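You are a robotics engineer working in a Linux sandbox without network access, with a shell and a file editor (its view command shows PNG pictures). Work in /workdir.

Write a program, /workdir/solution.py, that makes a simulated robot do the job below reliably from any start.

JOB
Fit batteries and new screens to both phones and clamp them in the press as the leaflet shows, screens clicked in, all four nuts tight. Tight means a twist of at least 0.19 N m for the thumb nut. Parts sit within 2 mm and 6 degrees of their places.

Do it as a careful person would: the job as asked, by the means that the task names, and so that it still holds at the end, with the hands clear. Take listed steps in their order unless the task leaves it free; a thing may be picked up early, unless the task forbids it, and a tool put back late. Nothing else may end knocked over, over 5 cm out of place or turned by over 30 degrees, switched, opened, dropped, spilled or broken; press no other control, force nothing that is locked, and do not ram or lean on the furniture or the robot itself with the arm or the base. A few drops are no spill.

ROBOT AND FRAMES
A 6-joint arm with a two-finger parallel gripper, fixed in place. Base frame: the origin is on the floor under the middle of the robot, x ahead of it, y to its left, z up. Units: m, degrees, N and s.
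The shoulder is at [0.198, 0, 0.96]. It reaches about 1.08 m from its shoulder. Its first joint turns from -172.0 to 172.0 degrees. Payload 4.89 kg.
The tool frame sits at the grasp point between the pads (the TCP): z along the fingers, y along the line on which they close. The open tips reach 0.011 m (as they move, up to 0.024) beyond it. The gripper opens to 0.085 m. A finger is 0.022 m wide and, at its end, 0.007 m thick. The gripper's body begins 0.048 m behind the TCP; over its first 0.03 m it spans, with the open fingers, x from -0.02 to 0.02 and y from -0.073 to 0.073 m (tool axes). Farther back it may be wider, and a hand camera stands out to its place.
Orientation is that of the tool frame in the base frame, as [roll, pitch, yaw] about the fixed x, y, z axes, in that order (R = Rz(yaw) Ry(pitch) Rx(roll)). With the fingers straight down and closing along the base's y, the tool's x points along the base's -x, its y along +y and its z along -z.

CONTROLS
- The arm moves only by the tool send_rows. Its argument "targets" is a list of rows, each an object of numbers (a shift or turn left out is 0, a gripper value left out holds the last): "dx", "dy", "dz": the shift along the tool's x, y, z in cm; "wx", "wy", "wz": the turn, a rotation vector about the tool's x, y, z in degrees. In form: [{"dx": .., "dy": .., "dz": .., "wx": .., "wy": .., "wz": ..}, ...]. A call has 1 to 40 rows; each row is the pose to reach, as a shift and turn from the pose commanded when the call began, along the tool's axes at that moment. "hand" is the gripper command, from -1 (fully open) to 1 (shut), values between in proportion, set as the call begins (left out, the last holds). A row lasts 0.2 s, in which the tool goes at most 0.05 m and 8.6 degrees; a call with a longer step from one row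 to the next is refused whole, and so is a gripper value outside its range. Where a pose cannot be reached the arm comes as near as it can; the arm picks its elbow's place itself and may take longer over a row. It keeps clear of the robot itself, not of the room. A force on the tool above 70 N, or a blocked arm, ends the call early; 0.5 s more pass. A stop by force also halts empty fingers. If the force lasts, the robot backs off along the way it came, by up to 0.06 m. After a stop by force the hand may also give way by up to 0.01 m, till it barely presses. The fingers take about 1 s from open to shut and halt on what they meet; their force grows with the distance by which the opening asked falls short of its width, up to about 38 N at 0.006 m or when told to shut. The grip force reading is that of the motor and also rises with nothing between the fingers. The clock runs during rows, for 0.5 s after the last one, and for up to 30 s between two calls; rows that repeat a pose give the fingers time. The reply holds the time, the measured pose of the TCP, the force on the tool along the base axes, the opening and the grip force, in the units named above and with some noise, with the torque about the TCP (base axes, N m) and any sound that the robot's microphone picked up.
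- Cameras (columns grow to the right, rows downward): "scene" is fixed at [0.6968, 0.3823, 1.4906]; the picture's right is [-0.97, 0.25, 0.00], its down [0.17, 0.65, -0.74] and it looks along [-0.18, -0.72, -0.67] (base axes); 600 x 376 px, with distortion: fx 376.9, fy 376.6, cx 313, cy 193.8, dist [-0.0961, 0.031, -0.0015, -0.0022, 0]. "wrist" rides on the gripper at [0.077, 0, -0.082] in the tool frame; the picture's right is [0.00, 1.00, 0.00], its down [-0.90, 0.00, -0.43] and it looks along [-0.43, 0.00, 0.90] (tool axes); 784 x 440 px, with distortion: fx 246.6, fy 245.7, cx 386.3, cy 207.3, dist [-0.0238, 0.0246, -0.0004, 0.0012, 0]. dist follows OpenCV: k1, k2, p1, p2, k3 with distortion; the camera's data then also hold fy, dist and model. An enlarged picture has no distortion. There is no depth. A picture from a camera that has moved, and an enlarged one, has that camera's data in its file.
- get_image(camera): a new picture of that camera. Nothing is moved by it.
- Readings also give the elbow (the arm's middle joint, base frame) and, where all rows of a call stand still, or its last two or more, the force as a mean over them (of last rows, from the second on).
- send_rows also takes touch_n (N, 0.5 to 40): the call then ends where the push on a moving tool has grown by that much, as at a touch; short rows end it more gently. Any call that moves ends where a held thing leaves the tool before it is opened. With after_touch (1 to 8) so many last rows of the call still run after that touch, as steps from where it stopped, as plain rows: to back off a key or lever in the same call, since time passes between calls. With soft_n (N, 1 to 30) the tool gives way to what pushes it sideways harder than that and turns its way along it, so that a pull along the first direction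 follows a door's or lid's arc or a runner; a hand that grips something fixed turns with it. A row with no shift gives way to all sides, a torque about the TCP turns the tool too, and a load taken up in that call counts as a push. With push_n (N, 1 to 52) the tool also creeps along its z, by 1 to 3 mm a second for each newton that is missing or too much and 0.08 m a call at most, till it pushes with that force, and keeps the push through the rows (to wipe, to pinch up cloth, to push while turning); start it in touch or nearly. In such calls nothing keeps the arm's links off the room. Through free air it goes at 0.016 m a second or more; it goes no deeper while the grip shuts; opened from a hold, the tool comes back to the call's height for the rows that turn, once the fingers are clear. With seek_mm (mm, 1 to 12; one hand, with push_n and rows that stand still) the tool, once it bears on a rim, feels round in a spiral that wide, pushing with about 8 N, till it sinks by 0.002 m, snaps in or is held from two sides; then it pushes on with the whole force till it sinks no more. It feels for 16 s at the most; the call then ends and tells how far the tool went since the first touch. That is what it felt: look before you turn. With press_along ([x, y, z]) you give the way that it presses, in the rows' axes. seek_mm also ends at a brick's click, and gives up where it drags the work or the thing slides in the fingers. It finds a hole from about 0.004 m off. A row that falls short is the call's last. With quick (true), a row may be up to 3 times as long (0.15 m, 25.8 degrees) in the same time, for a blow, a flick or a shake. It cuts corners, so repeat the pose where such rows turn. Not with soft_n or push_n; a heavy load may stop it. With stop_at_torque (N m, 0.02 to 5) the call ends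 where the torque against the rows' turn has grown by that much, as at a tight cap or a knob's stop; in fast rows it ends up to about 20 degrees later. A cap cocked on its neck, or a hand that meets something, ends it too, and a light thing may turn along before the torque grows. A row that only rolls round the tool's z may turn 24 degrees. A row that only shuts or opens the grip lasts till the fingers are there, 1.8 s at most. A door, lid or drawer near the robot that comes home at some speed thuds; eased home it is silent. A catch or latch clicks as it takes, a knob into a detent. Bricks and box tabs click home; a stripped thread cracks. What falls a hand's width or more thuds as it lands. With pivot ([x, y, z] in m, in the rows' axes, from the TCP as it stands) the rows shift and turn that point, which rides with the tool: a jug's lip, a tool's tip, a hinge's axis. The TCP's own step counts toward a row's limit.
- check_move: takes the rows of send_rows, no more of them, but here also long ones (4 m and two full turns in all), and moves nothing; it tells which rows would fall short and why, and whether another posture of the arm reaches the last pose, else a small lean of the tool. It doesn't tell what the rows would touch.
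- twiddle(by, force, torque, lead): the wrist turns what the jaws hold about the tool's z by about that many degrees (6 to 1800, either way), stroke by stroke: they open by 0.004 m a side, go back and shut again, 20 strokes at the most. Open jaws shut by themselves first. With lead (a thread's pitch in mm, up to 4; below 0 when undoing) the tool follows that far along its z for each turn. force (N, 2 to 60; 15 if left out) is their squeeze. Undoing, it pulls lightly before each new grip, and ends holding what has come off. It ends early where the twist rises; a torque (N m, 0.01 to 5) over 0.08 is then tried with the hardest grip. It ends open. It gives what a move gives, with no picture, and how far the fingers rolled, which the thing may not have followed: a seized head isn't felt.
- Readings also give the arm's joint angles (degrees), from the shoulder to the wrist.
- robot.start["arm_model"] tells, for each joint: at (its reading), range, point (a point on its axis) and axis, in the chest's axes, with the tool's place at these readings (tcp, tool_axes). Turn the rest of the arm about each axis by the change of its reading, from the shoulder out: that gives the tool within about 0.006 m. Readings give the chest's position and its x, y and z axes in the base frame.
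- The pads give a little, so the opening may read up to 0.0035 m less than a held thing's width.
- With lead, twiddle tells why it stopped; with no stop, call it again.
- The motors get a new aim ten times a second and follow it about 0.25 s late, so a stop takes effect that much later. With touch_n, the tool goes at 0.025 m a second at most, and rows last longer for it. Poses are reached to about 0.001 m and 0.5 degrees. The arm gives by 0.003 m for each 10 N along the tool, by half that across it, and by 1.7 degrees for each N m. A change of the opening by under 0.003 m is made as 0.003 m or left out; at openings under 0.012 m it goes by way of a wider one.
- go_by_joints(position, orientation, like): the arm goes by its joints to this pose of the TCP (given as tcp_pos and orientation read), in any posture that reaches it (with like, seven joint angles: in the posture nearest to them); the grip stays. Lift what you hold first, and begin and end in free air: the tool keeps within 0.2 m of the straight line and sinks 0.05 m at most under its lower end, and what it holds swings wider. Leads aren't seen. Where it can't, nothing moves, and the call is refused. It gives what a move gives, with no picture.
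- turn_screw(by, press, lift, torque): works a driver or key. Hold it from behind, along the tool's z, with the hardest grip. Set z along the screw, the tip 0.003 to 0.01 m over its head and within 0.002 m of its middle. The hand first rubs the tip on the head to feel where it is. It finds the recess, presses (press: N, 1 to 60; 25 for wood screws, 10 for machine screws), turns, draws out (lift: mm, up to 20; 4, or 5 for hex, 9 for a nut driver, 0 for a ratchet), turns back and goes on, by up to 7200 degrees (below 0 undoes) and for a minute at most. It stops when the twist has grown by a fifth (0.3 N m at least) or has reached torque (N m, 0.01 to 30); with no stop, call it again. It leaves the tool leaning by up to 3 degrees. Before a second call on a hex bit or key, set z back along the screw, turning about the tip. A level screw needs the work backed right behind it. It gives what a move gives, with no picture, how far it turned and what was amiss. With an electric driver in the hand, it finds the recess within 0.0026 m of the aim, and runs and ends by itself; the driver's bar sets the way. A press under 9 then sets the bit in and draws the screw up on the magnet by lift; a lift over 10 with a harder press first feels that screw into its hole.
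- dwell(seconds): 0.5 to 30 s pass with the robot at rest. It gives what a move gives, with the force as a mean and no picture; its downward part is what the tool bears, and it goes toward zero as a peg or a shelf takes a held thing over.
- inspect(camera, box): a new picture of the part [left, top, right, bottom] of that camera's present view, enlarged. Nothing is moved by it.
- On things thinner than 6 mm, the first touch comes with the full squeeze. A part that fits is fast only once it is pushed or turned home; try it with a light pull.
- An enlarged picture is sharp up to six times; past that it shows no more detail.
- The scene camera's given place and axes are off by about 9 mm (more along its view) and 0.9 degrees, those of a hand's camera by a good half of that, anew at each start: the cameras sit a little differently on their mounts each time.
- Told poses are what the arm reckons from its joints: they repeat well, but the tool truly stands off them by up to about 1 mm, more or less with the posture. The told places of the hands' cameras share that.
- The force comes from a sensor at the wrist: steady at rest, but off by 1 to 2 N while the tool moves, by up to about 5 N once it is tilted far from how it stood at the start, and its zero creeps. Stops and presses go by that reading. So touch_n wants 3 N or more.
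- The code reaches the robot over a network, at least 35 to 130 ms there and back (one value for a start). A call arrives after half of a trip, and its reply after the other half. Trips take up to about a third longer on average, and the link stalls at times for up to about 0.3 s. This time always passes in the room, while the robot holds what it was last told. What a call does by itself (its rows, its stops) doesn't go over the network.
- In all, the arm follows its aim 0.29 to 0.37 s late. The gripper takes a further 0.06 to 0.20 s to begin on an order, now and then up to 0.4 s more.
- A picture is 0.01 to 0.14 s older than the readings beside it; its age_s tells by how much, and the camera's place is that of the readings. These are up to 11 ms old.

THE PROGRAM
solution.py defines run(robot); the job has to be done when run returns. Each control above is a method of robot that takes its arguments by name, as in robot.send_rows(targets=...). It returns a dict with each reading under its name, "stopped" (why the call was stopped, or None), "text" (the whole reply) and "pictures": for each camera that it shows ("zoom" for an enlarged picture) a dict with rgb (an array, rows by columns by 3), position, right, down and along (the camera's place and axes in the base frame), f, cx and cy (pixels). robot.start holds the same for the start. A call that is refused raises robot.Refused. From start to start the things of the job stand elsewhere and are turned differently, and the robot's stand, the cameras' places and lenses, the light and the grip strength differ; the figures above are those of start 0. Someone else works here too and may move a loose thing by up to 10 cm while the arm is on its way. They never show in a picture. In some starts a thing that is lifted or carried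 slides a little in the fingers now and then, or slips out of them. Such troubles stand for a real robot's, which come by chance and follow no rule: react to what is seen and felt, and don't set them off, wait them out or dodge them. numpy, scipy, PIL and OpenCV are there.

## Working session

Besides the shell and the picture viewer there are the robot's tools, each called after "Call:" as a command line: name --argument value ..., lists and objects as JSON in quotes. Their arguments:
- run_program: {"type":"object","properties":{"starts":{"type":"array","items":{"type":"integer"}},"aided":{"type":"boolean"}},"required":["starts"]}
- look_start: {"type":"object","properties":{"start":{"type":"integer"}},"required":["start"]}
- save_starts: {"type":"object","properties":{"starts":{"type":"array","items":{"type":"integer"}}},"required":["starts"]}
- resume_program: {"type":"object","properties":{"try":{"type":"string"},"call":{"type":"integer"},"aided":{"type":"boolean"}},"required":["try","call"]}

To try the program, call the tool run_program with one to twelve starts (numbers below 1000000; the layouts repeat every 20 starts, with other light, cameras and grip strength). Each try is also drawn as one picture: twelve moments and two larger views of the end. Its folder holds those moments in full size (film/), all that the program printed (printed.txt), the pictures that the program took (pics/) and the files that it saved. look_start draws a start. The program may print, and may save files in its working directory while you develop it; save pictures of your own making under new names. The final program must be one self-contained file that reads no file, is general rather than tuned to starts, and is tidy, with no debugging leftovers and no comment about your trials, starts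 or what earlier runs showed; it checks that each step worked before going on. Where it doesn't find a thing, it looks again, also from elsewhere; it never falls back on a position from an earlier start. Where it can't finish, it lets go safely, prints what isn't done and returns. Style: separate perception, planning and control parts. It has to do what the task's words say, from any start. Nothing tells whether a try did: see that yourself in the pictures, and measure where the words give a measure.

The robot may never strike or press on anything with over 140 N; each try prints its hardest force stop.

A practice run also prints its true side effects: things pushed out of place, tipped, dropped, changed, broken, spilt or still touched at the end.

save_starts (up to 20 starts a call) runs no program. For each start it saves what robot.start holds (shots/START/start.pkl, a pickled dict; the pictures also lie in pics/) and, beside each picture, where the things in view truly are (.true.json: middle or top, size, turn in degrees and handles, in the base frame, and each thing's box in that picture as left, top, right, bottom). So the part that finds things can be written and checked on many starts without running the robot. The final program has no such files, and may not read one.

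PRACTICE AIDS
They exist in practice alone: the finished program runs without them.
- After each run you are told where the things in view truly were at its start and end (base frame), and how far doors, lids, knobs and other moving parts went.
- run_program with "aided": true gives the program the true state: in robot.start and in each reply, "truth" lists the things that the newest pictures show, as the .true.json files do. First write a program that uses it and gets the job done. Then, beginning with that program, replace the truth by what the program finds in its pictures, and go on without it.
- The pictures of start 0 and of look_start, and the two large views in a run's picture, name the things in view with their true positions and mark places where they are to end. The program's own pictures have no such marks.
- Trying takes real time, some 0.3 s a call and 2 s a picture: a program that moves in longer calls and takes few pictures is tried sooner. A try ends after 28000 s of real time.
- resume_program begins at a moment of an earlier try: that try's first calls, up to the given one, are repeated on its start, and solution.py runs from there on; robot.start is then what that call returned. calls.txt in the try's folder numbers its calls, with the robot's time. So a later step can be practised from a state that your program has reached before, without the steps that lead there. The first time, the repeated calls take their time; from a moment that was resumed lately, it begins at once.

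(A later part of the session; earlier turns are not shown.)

```bash
cd /workdir && ls && wc -l src/*.py && cat build.sh && cat src/a_geometry.py src/b_models.py
```

```text
build.sh
mont.py
pics
runs
shots
solution.py
src
start0
tmp
trace.txt
   96 src/a_geometry.py
  273 src/b_models.py
  389 src/c_perception.py
  309 src/d_planning.py
  320 src/e_control.py
  278 src/f_job.py
 1665 total
#!/bin/bash
# build.sh [tail files...] : joins the parts into solution.py
cd /workdir; cat src/[a-z]_*.py "$@" > solution.py; cat src/[a-z]_*.py > tmp/sol.py
"""Fit batteries and new screens to two phones and clamp them in the screen press.

Lengths are in millimetres and angles in degrees, except in the calls to the robot.
The frame of a part has its origin in the middle of the underside, x across, y towards the
phone's top end and z up. The frame of the press lies in the middle of its upper face, with
the gold bay at -x.
"""
from dataclasses import dataclass
from itertools import product, takewhile
from typing import Callable

import cv2
import numpy as np
from scipy.ndimage import gaussian_filter1d
from scipy.optimize import least_squares
from scipy.spatial.transform import Rotation


class Trouble(Exception):
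    """A step could not be done."""


# ======================================================================================
# Geometry
# ======================================================================================

def turn(axis, angle):
    return Rotation.from_euler(axis, angle, degrees=True).as_matrix()


def wrap(angle):
    return (angle + 180.0) % 360.0 - 180.0


def length(vector):
    return float(np.linalg.norm(vector))


def unit(vector):
    return np.asarray(vector, float) / max(length(vector), 1e-9)


class Pose:
    """A rigid placement. `pose @ other` chains two poses, `pose @ points` maps points."""

    def __init__(self, p=(0.0, 0.0, 0.0), R=np.eye(3)):
        self.p, self.R = np.array(p, float), np.array(R, float)

    @staticmethod
    def level(p, yaw=0.0):
        return Pose(p, turn("z", yaw))

    @staticmethod
    def from_twist(twist):
        """From a shift and a rotation vector."""
        return Pose(twist[:3], cv2.Rodrigues(np.radians(np.array(twist[3:6], float)))[0])

    def twist(self):
        return np.r_[self.p, Rotation.from_matrix(self.R).as_rotvec(degrees=True)]

    def __matmul__(self, other):
        if isinstance(other, Pose):
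            return Pose(self.p + self.R @ other.p, self.R @ other.R)
        return np.asarray(other, float) @ self.R.T + self.p

    def inverse(self):
        return Pose(-self.R.T @ self.p, self.R.T)

    def raised(self, height):
        return self.shifted((0.0, 0.0, height))

    def shifted(self, shift):
        return Pose(self.p + shift, self.R)

    def at_height(self, z):
        return self.raised(z - self.p[2])

    @property
    def yaw(self):
        return float(np.degrees(np.arctan2(self.R[1, 0], self.R[0, 0])))

    @property
    def tilt(self):
        """The angle between the z axis and the vertical line."""
        return float(np.degrees(np.arccos(min(1.0, abs(self.R[2, 2])))))


def pointing_down(heading, lean=0.0):
    """The tool's orientation with the camera's side towards `heading`."""
    return turn("z", heading) @ np.diag([1.0, -1.0, -1.0]) @ turn("y", lean)


def box_corners(xs, ys, zs):
    return np.array([(x, y, z) for x in xs for y in ys for z in zs], float)


# ======================================================================================
# What the gripper, the press and the parts are like
# ======================================================================================

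BENCH_HEIGHT = 750.0    # a first guess only: the height of the press is measured
FULL_GAP, SHUT = 85.3, 0.5


def tip_reach(gap):
    """How far the fingertips stand out beyond the TCP."""
    return float(np.interp(gap, [0, 17.1, 25.2, 34.5, 42.3, 51.3, 59.2, 68.4, FULL_GAP],
                           [24.1, 24.2, 23.8, 23.0, 22.1, 20.6, 19.0, 16.8, 11.0]))


def finger_hulls(gap):
    """Convex bodies in the tool's frame that enclose the fingers and their links."""
    inner, tip = gap / 2, tip_reach(gap)
    pad = box_corners((-12, 12), (inner - 0.5, inner + 9), (tip - 39, tip + 1))
    back = np.r_[box_corners((-9, 9), (inner + 5, inner + 11), [tip - 10]),
                 box_corners((-15, 15), (inner + 2, inner + 26), [tip - 42])]
    links = np.r_[box_corners((-21, 21), (inner + 1, inner + 32), [tip - 36]), box_corners((-21, 21), (4, 75), [-75])]
    palm = box_corners((-40, 40), (-40, 40), (-75, -62))
    return [hull * (1, side, 1) for hull in (pad, back, links) for side in (-1, 1)] + [palm]


def finger_points(gap):
    """Points in the tool's frame on the ends and the backs of the fingers."""
    profile = [(0.7, 0), (4, 0), (7, 0), (9, 10), (14, 22), (21, 33)]
    return np.array([(x, side * (gap / 2 + out), tip_reach(gap) - up)
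                     for x in np.linspace(-11, 11, 7) for side in (-1, 1) for out, up in profile])


def hand_spheres(gap):
    """Rows of x, y, z and radius in the tool's frame that enclose the hand above its fingers, and the wrist."""
    links = [(0, side * y, z, radius) for side in (-1, 1)
             for y, z, radius in ((gap / 2 + 14, tip_reach(gap) - 46, 18), (gap / 4 + 31, -62, 21))]
    return np.array(links + [(0, 0, -100, 45), (0, 0, -145, 48), (0, 0, -195, 50), (0, 0, -241, 62), (77, 0, -92, 30)])


@dataclass(frozen=True)
class Edges:
    """Points along the edges of a shape."""
    points: np.ndarray
    normals: np.ndarray     # level, and pointing off the face that the edge bounds
    walls: np.ndarray       # the height of the wall that drops from each point
    tints: np.ndarray       # the colour that fades across the edge; zero where any change counts

    def __add__(self, other):
        return Edges(*(np.concatenate(pair) for pair in zip(vars(self).values(), vars(other).values())))


ANY, LIGHT, DARK = (0, 0, 0), (0.33, 0.33, 0.33), (-0.33, -0.33, -0.33)
YELLOW, BLUE, RED = (0.5, 0.2, -0.7), (-0.7, 0, 0.7), (0.7, -0.7, 0)


def edges_of(points, normals, tint, wall):
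    return Edges(np.array(points, float), np.array(normals, float), np.full(len(points), wall),
                 np.tile(np.array(tint, float), (len(points), 1)))


def outline(width, extent, radius, centre, tint, wall=0.0):
    """The edge of a rectangle with rounded corners, with as many points on each side."""
    points, normals = [], []
    for quarter in range(4):
        out, side = (width / 2, extent / 2) if quarter % 2 == 0 else (extent / 2, width / 2)
        straight = [(out, y, 0) for y in np.linspace(radius - side, side - radius, 41)[1::2]]
        arc = [turn("z", angle)[:, 0] for angle in (22.5, 45, 67.5) if radius > 2]
        corner = [(out - radius, side - radius, 0) + radius * normal for normal in arc]
        points += [turn("z", 90 * quarter) @ point + centre for point in straight + corner]
        normals += [turn("z", 90 * quarter) @ normal for normal in [(1, 0, 0)] * len(straight) + arc]
    return edges_of(points, normals, tint, wall)


def ring(diameter, centre, count=24):
    return np.array([turn("z", 360 * k / count)[:, 0] for k in range(count)]) * diameter / 2 + centre


def disc(diameter, height, tint, wall):
    return edges_of(ring(diameter, (0, 0, height), 42), ring(2, 0, 42), tint, wall)


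def hole(diameter, centre, tint, wall=0.0):
    return edges_of(ring(diameter, centre), -ring(2, 0), tint, wall)


def barrel(diameter, ends, height, count):
    """A cylinder that lies along y, as it shows from above: its sides, and the upper arcs of both ends."""
    points = [(side * diameter / 2, y, height) for side in (-1, 1) for y in np.linspace(*ends, count + 2)[1:-1]]
    normals = [(side, 0, 0) for side in (-1, 1) for _ in range(count)]
    for end, angle in product(ends, np.linspace(-40, 40, count + 2)):
        points.append(turn("y", angle) @ (0, end, diameter / 2) + (0, 0, height))
        normals.append((0, np.sign(end - np.mean(ends)), 0))
    return edges_of(points, normals, ANY, 0.0)


def slab(size, radius, tint):
    return outline(size[0], size[1], radius, (0, 0, size[2]), tint, wall=size[2])


def patch(xs, ys, z, count=5):
    """Points spread over a rectangle."""
    return box_corners(np.linspace(*xs, count), np.linspace(*ys, count), [z])


BAY_OFFSET, STUD_OFFSET, STUD_HEIGHT = 52.0, 78.0, 33.5
BAYS = (-BAY_OFFSET, BAY_OFFSET)
STUDS = [(bay, end) for bay in BAYS for end in (-STUD_OFFSET, STUD_OFFSET)]
PRESS_SIZE, THREAD_PITCH = (215.0, 199.0), 1.0
GUIDES = (((29.4, 32.4), (38, 52), (0, 6)), ((7, 21), (62.4, 65.4), (0, 6)))        # in each quarter of a bay
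RIB_LEVEL, BOARD_LEVEL, MAT_LEVEL = -1.0, -9.0, -14.0       # what parts rest on, from the press's upper face
BENCH_FRONT, BENCH_BACK, BENCH_END = -245.0, 440.0, 630.0
NEIGHBOUR = (-570.0, 50.0)      # the corner of the next workplace
LEAFLET_WIDTH, LEAFLET_HEIGHT, LEAFLET_SLOPE = 420.0, 297.0, 60.0
LEAFLET = outline(LEAFLET_WIDTH, LEAFLET_HEIGHT, 0, (0, LEAFLET_HEIGHT / 2, 0), LIGHT)
LABELS = outline(44, 100, 4, (-BAY_OFFSET, 0, 0), YELLOW) + outline(44, 100, 4, (BAY_OFFSET, 0, 0), BLUE)


# Each of these tests takes a function that gives the colours at points in the part's frame.

def excess(colours, first, second):
    """How far one channel outweighs another in each colour, from -1 to 1."""
    return (colours[..., first] - colours[..., second]) / (colours[..., first] + colours[..., second] + 10)


def balance(colours, first, second):
    return float(np.median(excess(colours, first, second)))


def brightness(colours):
    return float(np.median(colours.mean(axis=1))) + 5


def is_grey(colours):
    """Grey things take on some of the green of the mat."""
    return abs(balance(colours, 0, 2)) < 0.2 and -0.3 < balance(colours, 0, 1) < 0.17


def body_test(warm):
    def test(colours_at):
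        floor = colours_at(patch((-22, 22), (-40, 25), 1))
        rim = balance(colours_at(outline(56.4, 122.4, 7.2, (0, 0, 7), ANY).points), 0, 2) - balance(floor, 0, 2)
        board = colours_at(np.r_[patch((-20, 20), (34.5, 37), 4), patch((8, 20), (36, 43), 4)])
        return (rim if warm else -rim) > 0.06 and balance(board, 1, 0) - balance(floor, 1, 0) > 0.04
    return test


def screen_test(white):
    def test(colours_at):
        display = np.percentile(colours_at(patch((-20, 20), (-45, 40), 2, 7)).mean(axis=1), 25) + 5
        bezel = brightness(colours_at(patch((-20, 20), (50, 52), 2)))
        slot = brightness(colours_at(patch((-5, 5), (54.8, 55.2), 2)))
        sides = brightness(colours_at(outline(54.5, 114, 0, (0, 0, 2), ANY).points))
        if white:
            return min(bezel, sides) > 2.2 * display and slot < 1.15 * bezel
        return display < 70 and sides < 2.2 * display and slot > 1.35 * bezel
    return test


def battery_test(colours_at):
    ends = [(colours_at(patch((-11, 11), (25.5 * end, 28.5 * end), 4, 12)),
             colours_at(patch((-13, 13), (31.5 * end, 33 * end), 4))) for end in (-1, 1)]
    return all(letters.mean() + 5 > 1.06 * brightness(blank) and is_grey(blank) for letters, blank in ends)


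def pad_test(colours_at):
    return balance(colours_at(patch((-22, 22), (-52, 52), 5)), 0, 1) > 0.3


def plate_test(colours_at):
    face = colours_at(patch((-22, 22), (-60, 60), 8))
    return is_grey(face) and brightness(face) > 80


def washer_test(colours_at):
    face = colours_at(ring(12.5, (0, 0, 2)))
    roughness = np.median(abs(np.diff(face.mean(axis=1), append=face[0].mean())))
    return is_grey(face) and roughness < 0.05 * brightness(face)


def brass_test(points):
    def test(colours_at):
        face = colours_at(points)
        return balance(face, 0, 2) > 0.08 and balance(face, 1, 2) > 0.08 and -0.15 < balance(face, 0, 1) < 0.25
    return test


@dataclass(frozen=True, eq=False)
class Part:
    name: str
    size: tuple             # width between the fingers, length and height
    edges: Edges
    test: Callable          # tells the part, and which way round it lies, by its colours
    symmetry: int           # the turn after which it is the same again; 0 for a round part
    tips: float             # the height of the fingertips over its underside in a full grasp
    squeeze: float = 4.0    # by how much the opening asked falls short of its width

    @property
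    def is_slab(self):
        return self.size[1] > 2 * self.size[0]

    def corners(self, margin=0.0):
        x, y = self.size[0] / 2 + margin, self.size[1] / 2 + margin
        return box_corners((-x, x), (-y, y), (0, self.size[2]))


BODY_SIZE, SCREEN_SIZE, BATTERY_SIZE = (58, 124, 7), (58, 124, 2), (34, 72, 4)
PAD_SIZE, PLATE_SIZE, NUT_SIZE = (54, 118, 5), (56, 180, 8), (25.6, 25.6, 15)
GOLD_BODY = Part("gold phone body", BODY_SIZE, slab(BODY_SIZE, 8, YELLOW), body_test(True), 360, -3.0)
BLUE_BODY = Part("blue phone body", BODY_SIZE, slab(BODY_SIZE, 8, BLUE), body_test(False), 360, -3.0)
BATTERY = Part("battery", BATTERY_SIZE, slab(BATTERY_SIZE, 1, ANY), battery_test, 180, -3.0)
WHITE_SCREEN = Part("white screen", SCREEN_SIZE, slab(SCREEN_SIZE, 8, ANY) + outline(51, 101.6, 0, (0, -2.5, 2), DARK),
                    screen_test(True), 360, -5.0)
BLACK_SCREEN = Part("black screen", SCREEN_SIZE, slab(SCREEN_SIZE, 8, ANY), screen_test(False), 360, -5.0)
PAD = Part("pad", PAD_SIZE, slab(PAD_SIZE, 6, RED), pad_test, 180, -4.0)
PLATE = Part("plate", PLATE_SIZE, slab(PLATE_SIZE, 6.5, ANY) + hole(7, (0, STUD_OFFSET, 8), ANY)
             + hole(7, (0, -STUD_OFFSET, 8), ANY), plate_test, 180, -4.0, squeeze=8.0)
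WASHER = Part("washer", (18, 18, 2), disc(18, 2, ANY, 2) + hole(6.8, (0, 0, 2), ANY, 2), washer_test, 0, -5.0, squeeze=9.0)
NUT = Part("nut", NUT_SIZE, disc(25.6, 15, ANY, 11) + hole(6.6, (0, 0, 15), LIGHT),
           brass_test(ring(17, (0, 0, 15))), 0, 1.0, squeeze=8.0)
SCREENS = (WHITE_SCREEN, BLACK_SCREEN)
PARTS = (GOLD_BODY, BLUE_BODY, BATTERY, WHITE_SCREEN, BLACK_SCREEN, PAD, PLATE, WASHER, NUT)

# A nut that has fallen may show its collar, or lie on its side with the collar towards -y.
UPTURNED_NUT = Part("upturned nut", NUT_SIZE, disc(25.6, 11, ANY, 11) + hole(6.6, (0, 0, 15), LIGHT),
                    brass_test(ring(20, (0, 0, 11))), 0, 0.5, squeeze=8.0)
LYING_NUT = Part("lying nut", (25.6, 19, 25), barrel(25.2, (-5.5, 5.5), 12.5, 9) + barrel(14, (-9.5, -5.5), 12.5, 4),
                 brass_test(patch((-8, 8), (-4, 4), 23)), 360, 7.0, squeeze=8.0)
SHAPES = {part: (part,) for part in PARTS} | {NUT: (NUT, UPTURNED_NUT, LYING_NUT)}


@dataclass(frozen=True)
class Step:
    """A part and where it goes: x, y and the height of its underside in the frame of the press."""
    part: Part
    place: tuple
    entry: float        # how high above its place it is lined up
    slack: float        # how far above its place it may be let go
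    tolerance: float    # how far off its place it may lie

    def __str__(self):
        end = "" if self.part.is_slab else " at the back" if self.place[1] > 0 else " at the front"
        return f"{self.part.name}{end} in the {'gold' if self.place[0] < 0 else 'blue'} bay"

    @property
    def on_stud(self):
        return self.part in (PLATE, WASHER, NUT)

    @property
    def may_catch(self):
        """Whether the part goes into a close fit, where it can hang on an edge."""
        return self.part in (GOLD_BODY, BLUE_BODY, BATTERY, PLATE)

    @property
    def probe(self):
        """Where the fingertips can feel the part, and the height that they should find there."""
        x, y, z = self.place
        if self.part is WASHER:
            y -= 15.5 * np.sign(y)
        return (x, y), z + (1.4 if self.part.size is BODY_SIZE else self.part.size[2])


STEPS = ([Step(body, (bay, 0, 0), 12, 12, 1.4) for body, bay in zip((GOLD_BODY, BLUE_BODY), BAYS)]
         + [Step(BATTERY, (bay, -9, 1.5), 11, 11, 1.4) for bay in BAYS]
         + [Step(screen, (bay, 0, 7.3), 9, 9, 1.1) for screen, bay in zip(SCREENS, BAYS)]
         + [Step(PAD, (bay, 0, 8.2), 8, 8, 1.2) for bay in BAYS]
         + [Step(PLATE, (bay, 0, 13.2), 24, 6.5, 1.6) for bay in BAYS]
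         + [Step(WASHER, (*stud, 21.2), 17, 9.5, 1.6) for stud in STUDS]
         + [Step(NUT, (*stud, 29.1), 8, 2.4, 1.4) for stud in STUDS])
NUT_SEAT = 23.0                 # the height of the underside of a tight nut
FACET = 360 / 14                # of a nut's rim
TIGHTENING_TORQUE = 0.25        # N m
```

```bash
cd /workdir && cat src/e_control.py
```

```text
# ======================================================================================
# Control
# ======================================================================================

class Arm:
    """Moves the tool to poses in the base frame.

    Rows count from the commanded pose, which the readings show only to about a millimetre, so
    that pose is reckoned from the rows sent and corrected by the readings in a Kalman filter.
    """
    SCATTER = np.array([0.32] * 3 + [0.15] * 3) ** 2
    MAX_ROWS = 40

    def __init__(self, robot):
        self.robot = robot
        self.latched = False    # whether the last screen that was heard snapped in, and didn't pop out
        self.take_reading(robot.start)

    def take_reading(self, reply):
        """Start the reckoning afresh from a reply."""
        self.reply = reply
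        self.aim, self.doubt = self.pose, np.diag(2 * self.SCATTER)

    @property
    def pose(self):
        return Pose(1000 * np.array(self.reply["tcp_pos"]), turn("xyz", self.reply["orientation"]))

    @property
    def gap(self):
        return 1000 * self.reply["finger_gap"]

    @property
    def force(self):
        return np.array(self.reply.get("mean force", self.reply["wrist_force"]), float)

    @property
    def twist(self):
        """The torque with which the tool is resisted in a clockwise turn, seen from above."""
        return -self.reply["ft_torque"][2]

    @property
    def holds(self):
        return self.reply["grip_force"] > 4 and self.gap > 5

    def listen(self, reply):
        heard = str(reply.get("heard", ""))
        if "snap" in heard or "pop" in heard:
            self.latched = heard.rfind("snap") > heard.rfind("pop")

    def send(self, poses, gap=None, **options):
        """Run one row for each pose; tell whether the call was stopped."""
        steps = [(self.aim.inverse() @ pose).twist().round(1) for pose in poses]
        rows = [dict(zip(("dx", "dy", "dz", "wx", "wy", "wz"), map(float, [*step[:3] / 10, *step[3:]])))
                for step in steps]
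        if gap is not None:
            options["hand"] = float(np.clip(1 - 2 * gap / FULL_GAP, -1, 1))
        reply = self.robot.send_rows(targets=rows, **options)
        self.listen(reply)
        stop = reply["stopped"] or ("out of reach" if "short by" in reply["text"] else None)
        if stop and "as much as was asked" in stop and "push_n" not in options and length(steps[-1][:3]) > 0:
            self.reply = reply
            way = self.aim.R @ steps[-1][:3] / length(steps[-1][:3])
            self.aim = Pose(self.aim.p + way * (way @ (self.pose.p - self.aim.p)), self.aim.R)
            self.doubt[:3, :3] += np.outer(way, way) * self.SCATTER[0]
        elif stop or "push_n" in options:
            self.take_reading(reply)
        else:
            self.reply = reply
            self.reckon(steps[-1])
        return bool(stop)

    def reckon(self, step):
        shift = self.aim.R @ step[:3]
        self.aim = self.aim @ Pose.from_twist(step)
        spread = np.eye(6)
        spread[:3, 3:] = np.radians(np.cross(np.eye(3), shift)).T
        self.doubt = spread @ self.doubt @ spread.T + np.diag(0.01 * self.SCATTER)
        moved = np.array([length(shift[:2]) > 3] * 2 + [abs(shift[2]) > 3] + [length(step[3:]) > 1.5] * 3)
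        if moved.any():
            error = Pose(self.pose.p - self.aim.p, self.pose.R @ self.aim.R.T).twist()
            seen = np.eye(6)[moved]
            gain = self.doubt @ seen.T @ np.linalg.inv(seen @ self.doubt @ seen.T + np.diag(self.SCATTER[moved]))
            fix = Pose.from_twist(gain @ error[moved])
            self.aim = Pose(self.aim.p + fix.p, fix.R @ self.aim.R)
            self.doubt -= gain @ seen @ self.doubt

    def move(self, goal, step=40.0, **options):
        """Go straight to a pose, `step` millimetres a row; tell whether the way was cut short."""
        while True:
            way = (self.aim.inverse() @ goal).twist()
            count = max(1, int(np.ceil(max(length(way[:3]) / step, length(way[3:]) / 8.0))))
            poses = [self.aim @ Pose.from_twist(way * row / count) for row in range(1, min(count + 1, self.MAX_ROWS))]
            if self.send(poses + poses[-1:], **options):
                return True
            if count < self.MAX_ROWS:
                return False

    def grip(self, gap):
        self.send([self.aim] * 3, gap=gap)

    def lower(self, goal, force=6.0):
        """Creep to a pose; tell whether something was touched on the way."""
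        return self.move(goal, step=1.0, touch_n=force)

    def roll(self, angle, step, **options):
        """Turn about the tool's axis, `step` degrees a row; tell whether the turn was cut short."""
        angles = np.linspace(0, angle, int(np.ceil(abs(angle) / step)) + 1)[1:]
        return self.send([self.aim @ Pose.level((0, 0, 0), a) for a in (*angles, angle)], **options)




@dataclass
class Hold:
    """How a part lies in the tool's frame, and the pose that the camera makes out for it then."""
    part: Part
    pose: Pose
    look: Pose

    @property
    def load(self):
        return self.pose @ self.part.corners()


class Hand:
    """Feels, takes, carries and sets down parts."""
    PECKS = [(0, 0), (0, 0)] + [size * turn("z", angle)[:2, 0] for size in (1.0, 2.0) for angle in (90, 270, 0, 180)]

    def __init__(self, arm, camera, planner):
        self.arm, self.camera, self.planner, self.bench = arm, camera, planner, planner.bench

    def go(self, goal, **options):
        """Travel through free air; tell whether the tool got there."""
        return not any(self.arm.move(pose, **options) for pose in self.planner.route(self.arm.aim, goal))

    def touch(self, tool, rise, fall):
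        """Set the shut fingertips on what they meet between `rise` over a tool pose and `fall` under it."""
        self.go(tool.at_height(max(tool.p[2] + rise, self.planner.travel_height(tool))), gap=SHUT)
        if self.arm.move(tool.raised(rise), step=5.0, touch_n=5.0):
            self.arm.move(self.arm.aim.raised(3))
        return self.arm.lower(tool.raised(-fall), force=3.5)

    def feel(self, place, height, doubt=3.0, rub=0.0):
        """By how much the top at a place of the press's frame exceeds a height, after rubbing it in a circle."""
        tool = self.bench.fingertips_at((*place, height))
        if self.touch(tool, doubt + 2, doubt + 3):
            pressing = self.arm.aim.raised(-2.5)
            circle = [pressing.shifted(offset) for offset in ring(2 * rub, 0, 12)] if rub else []
            self.arm.send([pressing] * 2 + circle + circle[:1] + [pressing] * 2)
        felt = self.arm.pose.p[2] - tool.p[2]
        self.arm.move(self.arm.aim.at_height(self.planner.travel_height(tool)))
        return felt

    def click(self, place, height):
        """Press at a place of the press's frame until a screen snaps in; tell whether it did."""
        tool = self.bench.fingertips_at((*place, height))
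        if not self.arm.latched and self.touch(tool, 5, 4):
            for _ in range(12):
                if self.arm.latched or self.arm.force[2] > 50:
                    break
                self.arm.send([self.arm.aim.raised(-2)] * 3)
            self.arm.move(tool.raised(15), step=8.0)
        return self.arm.latched

    def drag(self, seen, shift):
        """Slide a slab along under the shut fingertips."""
        top = seen.pose @ (0, 0, seen.part.size[2])
        if self.touch(Pose(top + (0, 0, tip_reach(0)), pointing_down(self.bench.heading)), 9, 5):
            self.arm.send([self.arm.aim.raised(-1.5)] * 2)
            self.arm.move(self.arm.aim.shifted(shift), step=min(4.5, length(shift) / 3), push_n=6.0, touch_n=18.0)
        self.arm.move(self.arm.aim.raised(15))

    def take(self, seen, grasp, confirm):
        """Take a part that has been seen; return how it lies in the fingers, or None if that failed."""
        part, pose, (width, _, height) = seen.part, grasp.part, seen.part.size
        if not self.go(grasp.tool.shifted(grasp.way_in).raised(8), gap=grasp.opening):
            self.planner.failed.append(grasp.tool)
            return None
        if confirm:
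            pose = self.spot(part, pose)[0]
            if pose is None:
                return None
        tool = pose @ grasp.part.inverse() @ grasp.tool
        self.arm.move(tool.shifted(grasp.way_in))
        if self.arm.move(tool, step=2.5, touch_n=5.0):
            self.arm.move(self.arm.aim.raised(max(0.0, tip_reach(width) - tip_reach(grasp.opening) - self.planner.LEEWAY)))
        if (self.arm.pose.inverse() @ pose @ (0, 0, height / 2))[2] - tip_reach(width) < 0.1 * height + 0.3:
            self.arm.grip(width - part.squeeze)
        if not self.arm.holds or abs(self.arm.gap - width + 1) > 2.5:
            self.arm.grip(grasp.opening)
            self.planner.failed.append(grasp.tool)
            return None
        pose = pose.shifted(-(self.arm.pose.inverse() @ pose.p)[1] * self.arm.pose.R[:, 1])
        resting, look = self.spot(part, pose)
        hold = Hold(part, *(self.arm.pose.inverse() @ (found or pose) for found in (resting, look)))
        self.arm.move(self.arm.aim.raised(12), step=6.0)
        return hold if self.arm.holds else None

    def spot(self, part, pose):
        """Look at a part close by; return its pose on the plane of the pose expected, and the pose as it looks."""
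        view = self.camera.shoot(pose @ part.corners(10))
        seen = recognise([view], part, pose, (3, 3, 1, 0.3, 0.3, 3), least=0.55)
        return (on_plane(view, seen, pose), seen.pose) if seen else (None, None)

    def measure(self, hold):
        """Look whether the part has slid in the fingers; return how it lies now."""
        part, view = hold.part, self.camera.shoot(self.arm.pose @ hold.pose @ hold.part.corners(10))
        best = recognise([view], part, view.tool @ hold.look, (0.5, 0.5, 0.3, 0.3, 0.1, 0.3), least=0.5)
        for shift, pitch in ((0, 0), (6, 0), (-6, 0), (0, 7), (0, -7), (14, 0), (-14, 0), (0, 15), (0, -15)):
            if best and best.is_sure:
                break
            guess = view.tool @ hold.look @ Pose((0, shift, 0), turn("x", pitch))
            seen = recognise([view], part, guess, (1, 5, 2, 4 if part.symmetry else 0.3, 0.1, 0.5), least=0.55)
            if seen and (best is None or seen.agreement > best.agreement + 0.15):
                best = seen
        look = view.tool.inverse() @ best.pose if best else hold.look
        slide = (hold.look.inverse() @ look).twist()
        if length(slide[:3]) < 0.8 and length(slide[3:]) < 1.0:
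            return hold
        return Hold(part, look @ hold.look.inverse() @ hold.pose, look)

    def carry(self, hold, tool):
        """Bring the held part over a tool pose, a small part low over the bench; tell whether it is still held."""
        start, load = self.arm.aim, hold.load
        goal = tool.at_height(max(tool.p[2], self.planner.travel_height(tool, load)))
        if hold.part.size[0] < 40:
            poses = self.planner.low_route(start, goal, self.arm.gap, load)
        else:
            poses = self.planner.route(start, goal, load)
        return not any(self.arm.move(pose, step=25.0) for pose in poses) and self.arm.holds

    def release(self, hold):
        self.arm.grip(hold.part.size[0] + 5.5)
        self.arm.move(self.arm.aim.raised(25))

    def place(self, step, hold):
        """Set the held part in its place and let go; tell whether it got there in the fingers."""
        seat = self.bench.seat(step)
        if not step.part.symmetry:
            seat = seat @ Pose.level((0, 0, 0), self.bench.heading - (seat @ hold.pose.inverse()).yaw)
        if not self.carry(hold, seat.raised(step.entry) @ hold.pose.inverse()):
            return False
        for offset in self.PECKS if step.on_stud else self.PECKS[:2]:
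            hold = self.measure(hold)
            tool = seat @ Pose((*offset, 0)) @ hold.pose.inverse()
            self.arm.move(tool.at_height(max(self.arm.aim.p[2], tool.p[2] + step.entry)))
            if not self.arm.move(tool.raised(step.entry), step=5.0, touch_n=6.0):
                self.arm.lower(tool.raised(-2))
            if not self.arm.holds:
                return False
            if self.arm.pose.p[2] - tool.p[2] < step.slack:
                self.release(hold)
                return True
            self.arm.move(self.arm.aim.at_height(max(self.arm.aim.p[2], tool.p[2] + step.entry) + 2), step=4.0)
        return False

    def set_down(self, hold, lean):
        """Put the held part on the mat with the tool at this lean, or else where the tool is."""
        tool = self.planner.parking(hold.load, lean)
        if tool is not None and self.carry(hold, tool):
            self.arm.move(tool.raised(4), step=10.0)
        self.let_go()

    def let_go(self):
        """Lower whatever is held until it rests on something, and open."""
        if self.arm.holds:
            self.arm.move(self.arm.aim.raised(-120), step=2.5, touch_n=5.0)
            self.arm.grip(self.arm.gap + 9)
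            self.arm.move(self.arm.aim.raised(25))


class Spanner:
    """Turns the thumb nuts with the fingers."""
    OPENING, STROKE = 35.0, 9       # the stroke in facets

    def __init__(self, hand):
        self.hand, self.arm, self.bench = hand, hand.arm, hand.bench
        self.swings = {}            # for each nut, the tool's swing at which the fingers lie on its facets

    def play(self, step, expected):
        """Feel how far a nut stands over the place where it is tight."""
        return expected + self.hand.feel(step.place[:2], NUT_SEAT + NUT.size[2] + expected)

    def grasp_at(self, step, play, swing):
        return self.bench.fingertips_at((*step.place[:2], NUT_SEAT + play + 4), swing)

    def straddle(self, step, play, swing):
        """Lower the open fingers round a nut, at the swing nearest to this one that meets its facets."""
        swing += wrap((self.swings.get(step, swing) - swing) * 360 / FACET) * FACET / 360
        tool = self.grasp_at(step, play, swing)
        self.hand.go(tool.raised(16), gap=self.OPENING)
        self.arm.move(tool, step=2.5, touch_n=5.0)
        return swing

    def let_go(self, step):
        self.swings[step] = wrap(self.arm.pose.yaw - self.bench.heading)
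        self.arm.grip(self.OPENING)

    def spin(self, step, play, facets):
        """Turn a nut by so many of its facets: down while it is free, or up."""
        sense = int(np.sign(facets))
        strokes = [sense * min(self.STROKE, abs(facets) - done) for done in range(0, abs(facets), self.STROKE)]
        swing = self.straddle(step, play, strokes[0] * FACET / 2) if strokes else 0
        for count, stroke in enumerate(strokes):
            if count:
                self.arm.roll(wrap(self.arm.aim.yaw - self.bench.heading) - swing, 22)
                self.arm.move(self.grasp_at(step, play, swing))
            self.arm.grip(NUT.size[0] - 4 if sense > 0 else SHUT)
            self.arm.roll(stroke * FACET, 22 if sense > 0 else 8, stop_at_torque=0.15 if sense > 0 else 1.0)
            self.let_go(step)
            play -= stroke * FACET / 360 * THREAD_PITCH

    def nip(self, step):
        """Turn a nut on by a facet, or until it is tight; return by how many degrees it went."""
        swing = self.straddle(step, 0.0, FACET / 2)
        idle = self.arm.twist
        self.arm.grip(SHUT)
        tight = self.arm.roll(FACET, 2.2, stop_at_torque=max(0.05, TIGHTENING_TORQUE - (self.arm.twist - idle)))
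        self.let_go(step)
        return min(FACET, swing - self.swings[step]) if tight else FACET
```

```bash
cd /workdir && cat src/f_job.py
```

```text
# ======================================================================================
# Looking round
# ======================================================================================

def look_for_press(arm, camera):
    mat = find_mat(arm.robot)
    bearing = np.degrees(np.arctan2(*(arm.aim.p if mat is None else mat)[1::-1]))
    arm.move(arm.aim.at_height(max(arm.aim.p[2], BENCH_HEIGHT + 320)), gap=FULL_GAP)
    for swing in (0, -25, 25, -50, 50, -80, 80):
        outwards = turn("z", bearing + swing)[:, 0]
        arm.move(Pose(560 * outwards + (0, 0, BENCH_HEIGHT + 340), pointing_down(bearing + swing + 180, 8)))
        press = find_press(camera.shoot(), (*(650 * outwards[:2]), BENCH_HEIGHT), 450)
        if press is not None:
            return Pose.level(press.p, press.yaw)
    raise Trouble("the press was not found")


class Scout:
    """Takes the camera round the bench."""
    WIDE = [(x, y, 390, 0) for x, y in ((-330, -90), (-330, 140), (0, 100), (330, 140), (330, -90), (0, -100))]
    CLOSE = [(x, y, 290, 25) for x, ys in ((-440, (-130, 60, 250)), (-220, (250, 60, -130)), (0, (-130, 60)),
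                                           (220, (-130, 60, 250)), (440, (250, 60, -130))) for y in ys]

    def __init__(self, hand):
        self.hand, self.arm, self.camera, self.bench = hand, hand.arm, hand.camera, hand.bench

    def look_for_leaflet(self):
        for x, lean in ((0, -35), (-80, -27), (80, -27)):
            self.arm.move(self.camera.stand_to_see(self.bench.press @ (x, 220, 70), self.bench.heading, lean, 13, 400))
            self.bench.leaflet = find_leaflet(self.camera.shoot(), self.bench.press)
            if self.bench.leaflet is not None:
                return
        self.bench.leaflet = self.bench.press @ Pose((0, 140, MAT_LEVEL))      # as near as there is room for it

    def calibrate(self):
        """Look at the press from many places and feel its height, to find where it is and where the camera sits."""
        bench, matches = self.bench, []

        def observe(*stations):
            for x, y, z, swing in stations:
                self.hand.go(bench.fingertips_at((x, y, z), swing), gap=FULL_GAP)
                view = self.camera.shoot(bench.press @ box_corners((-90, 90), (-65, 65), [0]))
                seen = find_press(view, bench.press.p, 130)
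                if seen:
                    matches.append(Matches(view, LABELS, seen, 1.0))
            if len(matches) < 4:
                raise Trouble("the press could not be seen well enough")
            bench.press = self.camera.calibrate(matches, bench.press)

        observe((0, 0, 220, 0), (0, 0, 220, -90), (0, 0, 90, -90), (0, 0, 90, 90), (0, 0, 220, 90), (0, -60, 150, 0))
        bench.press = bench.press.raised(self.hand.feel((0, 0), 0.0, doubt=20.0))
        observe((0, 0, 60, 0), (-52, 60, 45, 0), (52, 60, 45, 0), (52, 0, 45, 0), (-52, 0, 45, 0))

    def look(self, target, distance, points, swing, lean, slant):
        """A picture of the points, from a distance to the target; None if there is no place to take it from."""
        tool = self.hand.planner.viewpoint(target, distance, swing, lean, slant)
        if tool is None or not self.hand.go(tool, gap=FULL_GAP):
            return None
        return self.camera.shoot(points)

    def look_down_on(self, part, pose, margin, swing=0.0, more_slant=0.0):
        """A picture of a part at a pose and a margin round it, taken with the tool upright if that can be."""
        distance = 135 + 0.35 * part.size[1] + 0.6 * max(margin, 25)
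        slant = max(0.0, np.degrees(np.arctan2(part.size[1] / 2 + margin, distance)) - 15) + more_slant
        return self.look(pose @ (0, 0, part.size[2]), distance, pose @ part.corners(margin), swing, 0, slant)

    def scan(self, parts, centre, distance, swing, levels=(-5,)):
        """Look over the bench round a point and note the parts of these kinds."""
        press, half = self.bench.press, 0.46 * distance
        ends = Pose.level(centre, press.yaw + swing) @ box_corners([0], (-half, half), [0])
        view = self.look(centre, distance, ends, swing, 13, 13)
        for level in levels if view else ():
            self.bench.note(search(view, parts, centre, 1.7 * half, press.p[2] + level, press.yaw))
        if view and parts == (NUT,):
            self.bench.note([Sighting(NUT, Pose.level(spot, press.yaw).raised(-10), 0.5, view)
                             for spot in brass_spots(view, press.p[2])])

    def survey(self, parts, stations, enough=lambda: False):
        for x, y, distance, swing in stations:
            if not enough():
                self.scan(parts, self.bench.press @ (x, y, 0), distance, swing)

    def examine(self, part, pose, margin, levels, swing, wanted):
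        """Look from two places for a part round a pose, at these levels over it."""
        views = [view for slant in (0, 25) if (view := self.look_down_on(part, pose, margin, swing, slant))]
        if not views:
            return None
        return study(views, SHAPES[part], pose.p, part.size[1] / 2 + margin, pose.p[2] + np.array(levels),
                     self.bench.press.yaw, wanted)

    def inspect(self, step):
        """The part of this step at its place; None if it isn't seen there."""
        part, seat = step.part, self.bench.seat(step)
        view = self.look_down_on(part, seat, 12)
        seen = view and recognise([view], part, seat, (2, 2, 0.5, 0.5, 0.5, 2), least=0.7)
        return seen or self.examine(part, seat, 15, (0,), 0, self.bench.is_loose)

    def locate(self, step, attempt):
        """A loose part for this step, seen from close by. After a first attempt it is sought under the hand."""
        bench, part, swing = self.bench, step.part, (0, 0, 0, 45, -45)[attempt % 5]
        spot = Pose.level(self.arm.pose.p if attempt else bench.seat(step).p, bench.press.yaw).at_height(bench.press.p[2])

        def rumours():
            return [seen for seen in bench.loose if seen.part in SHAPES[part]]

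        def follow(rumour):
            bench.forget(rumour)
            seen = self.examine(part, rumour.pose, 25, (0,), swing, bench.is_loose)
            if seen:
                bench.forget(seen)
            return seen

        if attempt:
            stray = self.examine(part, spot, 90, (-10, 4, 20), swing, bench.is_stray)
            if stray and (seen := follow(stray)):
                return seen
            self.scan((part,), spot.p, 330, 0, levels=(MAT_LEVEL, RIB_LEVEL, 14))
        for stations in (self.WIDE, self.CLOSE, self.WIDE, ()):
            while rumours():
                seen = follow(min(rumours(), key=lambda seen: length(seen.pose.p - spot.p) + 400 * (not seen.is_sure)))
                if seen:
                    return seen
            self.survey((part,), stations, enough=lambda: any(seen.is_sure for seen in rumours()))
        raise Trouble(f"no {part.name} was found")


# ======================================================================================
# The job
# ======================================================================================

class Job:
    ATTEMPTS = 12
    PAIRS = (STEPS[-4:-2], STEPS[-2:])      # the nuts of each plate

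    def __init__(self, robot):
        self.robot, self.arm = robot, Arm(robot)
        self.camera = Camera(robot, self.arm)
        self.bench = self.planner = self.hand = self.scout = self.spanner = None
        self.to_do = [f"fit the {step}" for step in STEPS] + [f"tighten the {step}" for step in STEPS[-4:]]

    def set_up(self):
        self.bench = Bench(look_for_press(self.arm, self.camera))
        self.planner = Planner(Reach(self.robot.start), self.camera, self.bench)
        self.hand = Hand(self.arm, self.camera, self.planner)
        self.scout, self.spanner = Scout(self.hand), Spanner(self.hand)
        self.scout.look_for_leaflet()
        self.scout.calibrate()
        self.scout.survey(PARTS, Scout.WIDE)

    def assemble(self):
        for step in STEPS:
            self.fit_part(step)
            self.bench.done.append(step)
            self.to_do.pop(0)

    def fit_part(self, step):
        placed, before = False, None
        if step.part in SCREENS:
            self.arm.latched = False
        for attempt in range(self.ATTEMPTS):
            seen = self.scout.locate(step, attempt)
            fell_into_place = not placed and self.bench.offset(step, seen) is not None
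            unmoved = before is not None and length(seen.pose.p - before.pose.p) < 3
            placed, before = fell_into_place or self.bring(step, seen, confirm=not unmoved), seen
            if placed and self.settle(step):
                return
        raise Trouble(f"the {step} could not be fitted")

    def bring(self, step, seen, confirm):
        """Take a part to its place, or else make it lie better for the next attempt; tell whether it was placed."""
        planner, relief = self.planner, Relief(self.bench, seen, seen.view)
        overturn = seen.part is not step.part and planner.grasp(seen, relief, overturn=True)
        grasp = overturn or planner.grasp(seen, relief)
        if seen.part.is_slab and (grasp is None or planner.failures_at(seen) >= 2):
            self.free(seen)
            return False
        hold = grasp and self.hand.take(seen, grasp, confirm and abs(grasp.lean) <= 30)
        if not hold:
            return False
        if seen.part is step.part and abs(grasp.lean) <= 30 and self.hand.place(step, hold):
            return True
        if self.arm.holds:
            self.hand.set_down(hold, sum(planner.OVERTURN) - grasp.lean if overturn else np.clip(grasp.lean, -35, 55))
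        return False

    def free(self, seen):
        """Drag a slab to where the fingers can get at it."""
        view = self.scout.look_down_on(seen.part, seen.pose, 130) or seen.view
        shift = self.planner.drag(seen, Relief(self.bench, seen, view))
        self.planner.failed.clear()
        if shift is not None:
            self.hand.drag(seen, shift)

    def settle(self, step):
        """Check by eye and by touch that a part is home, and ease it in if it nearly is; tell whether it is."""
        part, rubbed = step.part, False
        for _ in range(4):
            seen = self.scout.inspect(step)
            shift = self.bench.offset(step, seen) if seen else np.zeros(3) if step.on_stud else None
            if shift is None:
                return False
            if length(shift) > step.tolerance and not step.on_stud:
                self.hand.drag(seen, shift)
            elif part in SCREENS:
                return self.hand.click(*step.probe)
            elif abs(error := self.hand.feel(*step.probe)) < (0.35 if step.may_catch and not rubbed else 0.65):
                return True
            elif error > 0 and step.may_catch:
                self.hand.feel(*step.probe, rub=2.0)
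                rubbed = True
            else:
                return False
        return False

    def clamp(self):
        for pair in self.PAIRS:
            for _ in range(3):
                self.run_down(pair)
                leader = self.tighten(pair)
                if self.arm.latched:
                    break
                self.ease_off(pair, leader)
            else:
                raise Trouble("a screen keeps popping out under its plate")
            del self.to_do[:2]

    def run_down(self, pair):
        """Spin both nuts of a plate down to the same height, a little short of tight."""
        facets_per_mm, plays = 360 / FACET / THREAD_PITCH, [pair[0].place[2] - NUT_SEAT] * 2
        for _ in range(5):
            plays = [self.spanner.play(step, play) for step, play in zip(pair, plays)]
            if abs(plays[0] - plays[1]) > 0.35:
                plays = [np.median([play] + [self.spanner.play(step, play) for _ in range(2)]) for step, play in zip(pair, plays)]
            if abs(plays[0] - plays[1]) <= 0.35:
                plays = [np.mean(plays)] * 2
            goal = 1.6 if max(plays) > 2.5 else 0.45
            for step, play in zip(pair, plays):
                self.spanner.spin(step, play, max(0, round((play - goal) * facets_per_mm)))
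            if goal < 1:
                return
            plays = [goal] * 2
        raise Trouble(f"the {pair[int(np.argmax(plays))]} or its fellow does not run down")

    def tighten(self, pair):
        """Nip both nuts by turns, the looser one first, until neither gives; return the one that was tight first."""
        turned, k, firm, leader = [FACET, FACET], 0, 0, None
        for _ in range(60):
            turned[k] = self.spanner.nip(pair[k])
            leader = leader or (pair[k] if turned[k] < FACET else None)
            firm = firm + 1 if turned[k] < 4 else 0
            if firm == 2:
                return leader
            if firm or turned[1 - k] >= turned[k]:
                k = 1 - k
        raise Trouble(f"the {pair[k]} does not get tight")

    def ease_off(self, pair, leader):
        """Loosen a plate that has come down askew, and click the screen under it in again."""
        for step in pair:
            self.spanner.spin(step, 0.0, -18 if step is leader else -14)
        self.hand.click((pair[0].place[0], 0), NUT_SEAT - WASHER.size[2])

    def withdraw(self):
        """Let go of what is held and take the hand clear."""
        if self.hand is not None:
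            self.hand.let_go()
            self.hand.go(self.bench.fingertips_at((0, -40, 170)), gap=FULL_GAP)


def run(robot):
    job = Job(robot)
    try:
        job.set_up()
        job.assemble()
        job.clamp()
    except (Trouble, robot.Refused) as trouble:
        print(f"Stopped: {trouble}. Still to do: {'; '.join(job.to_do)}.")
    job.withdraw()
```

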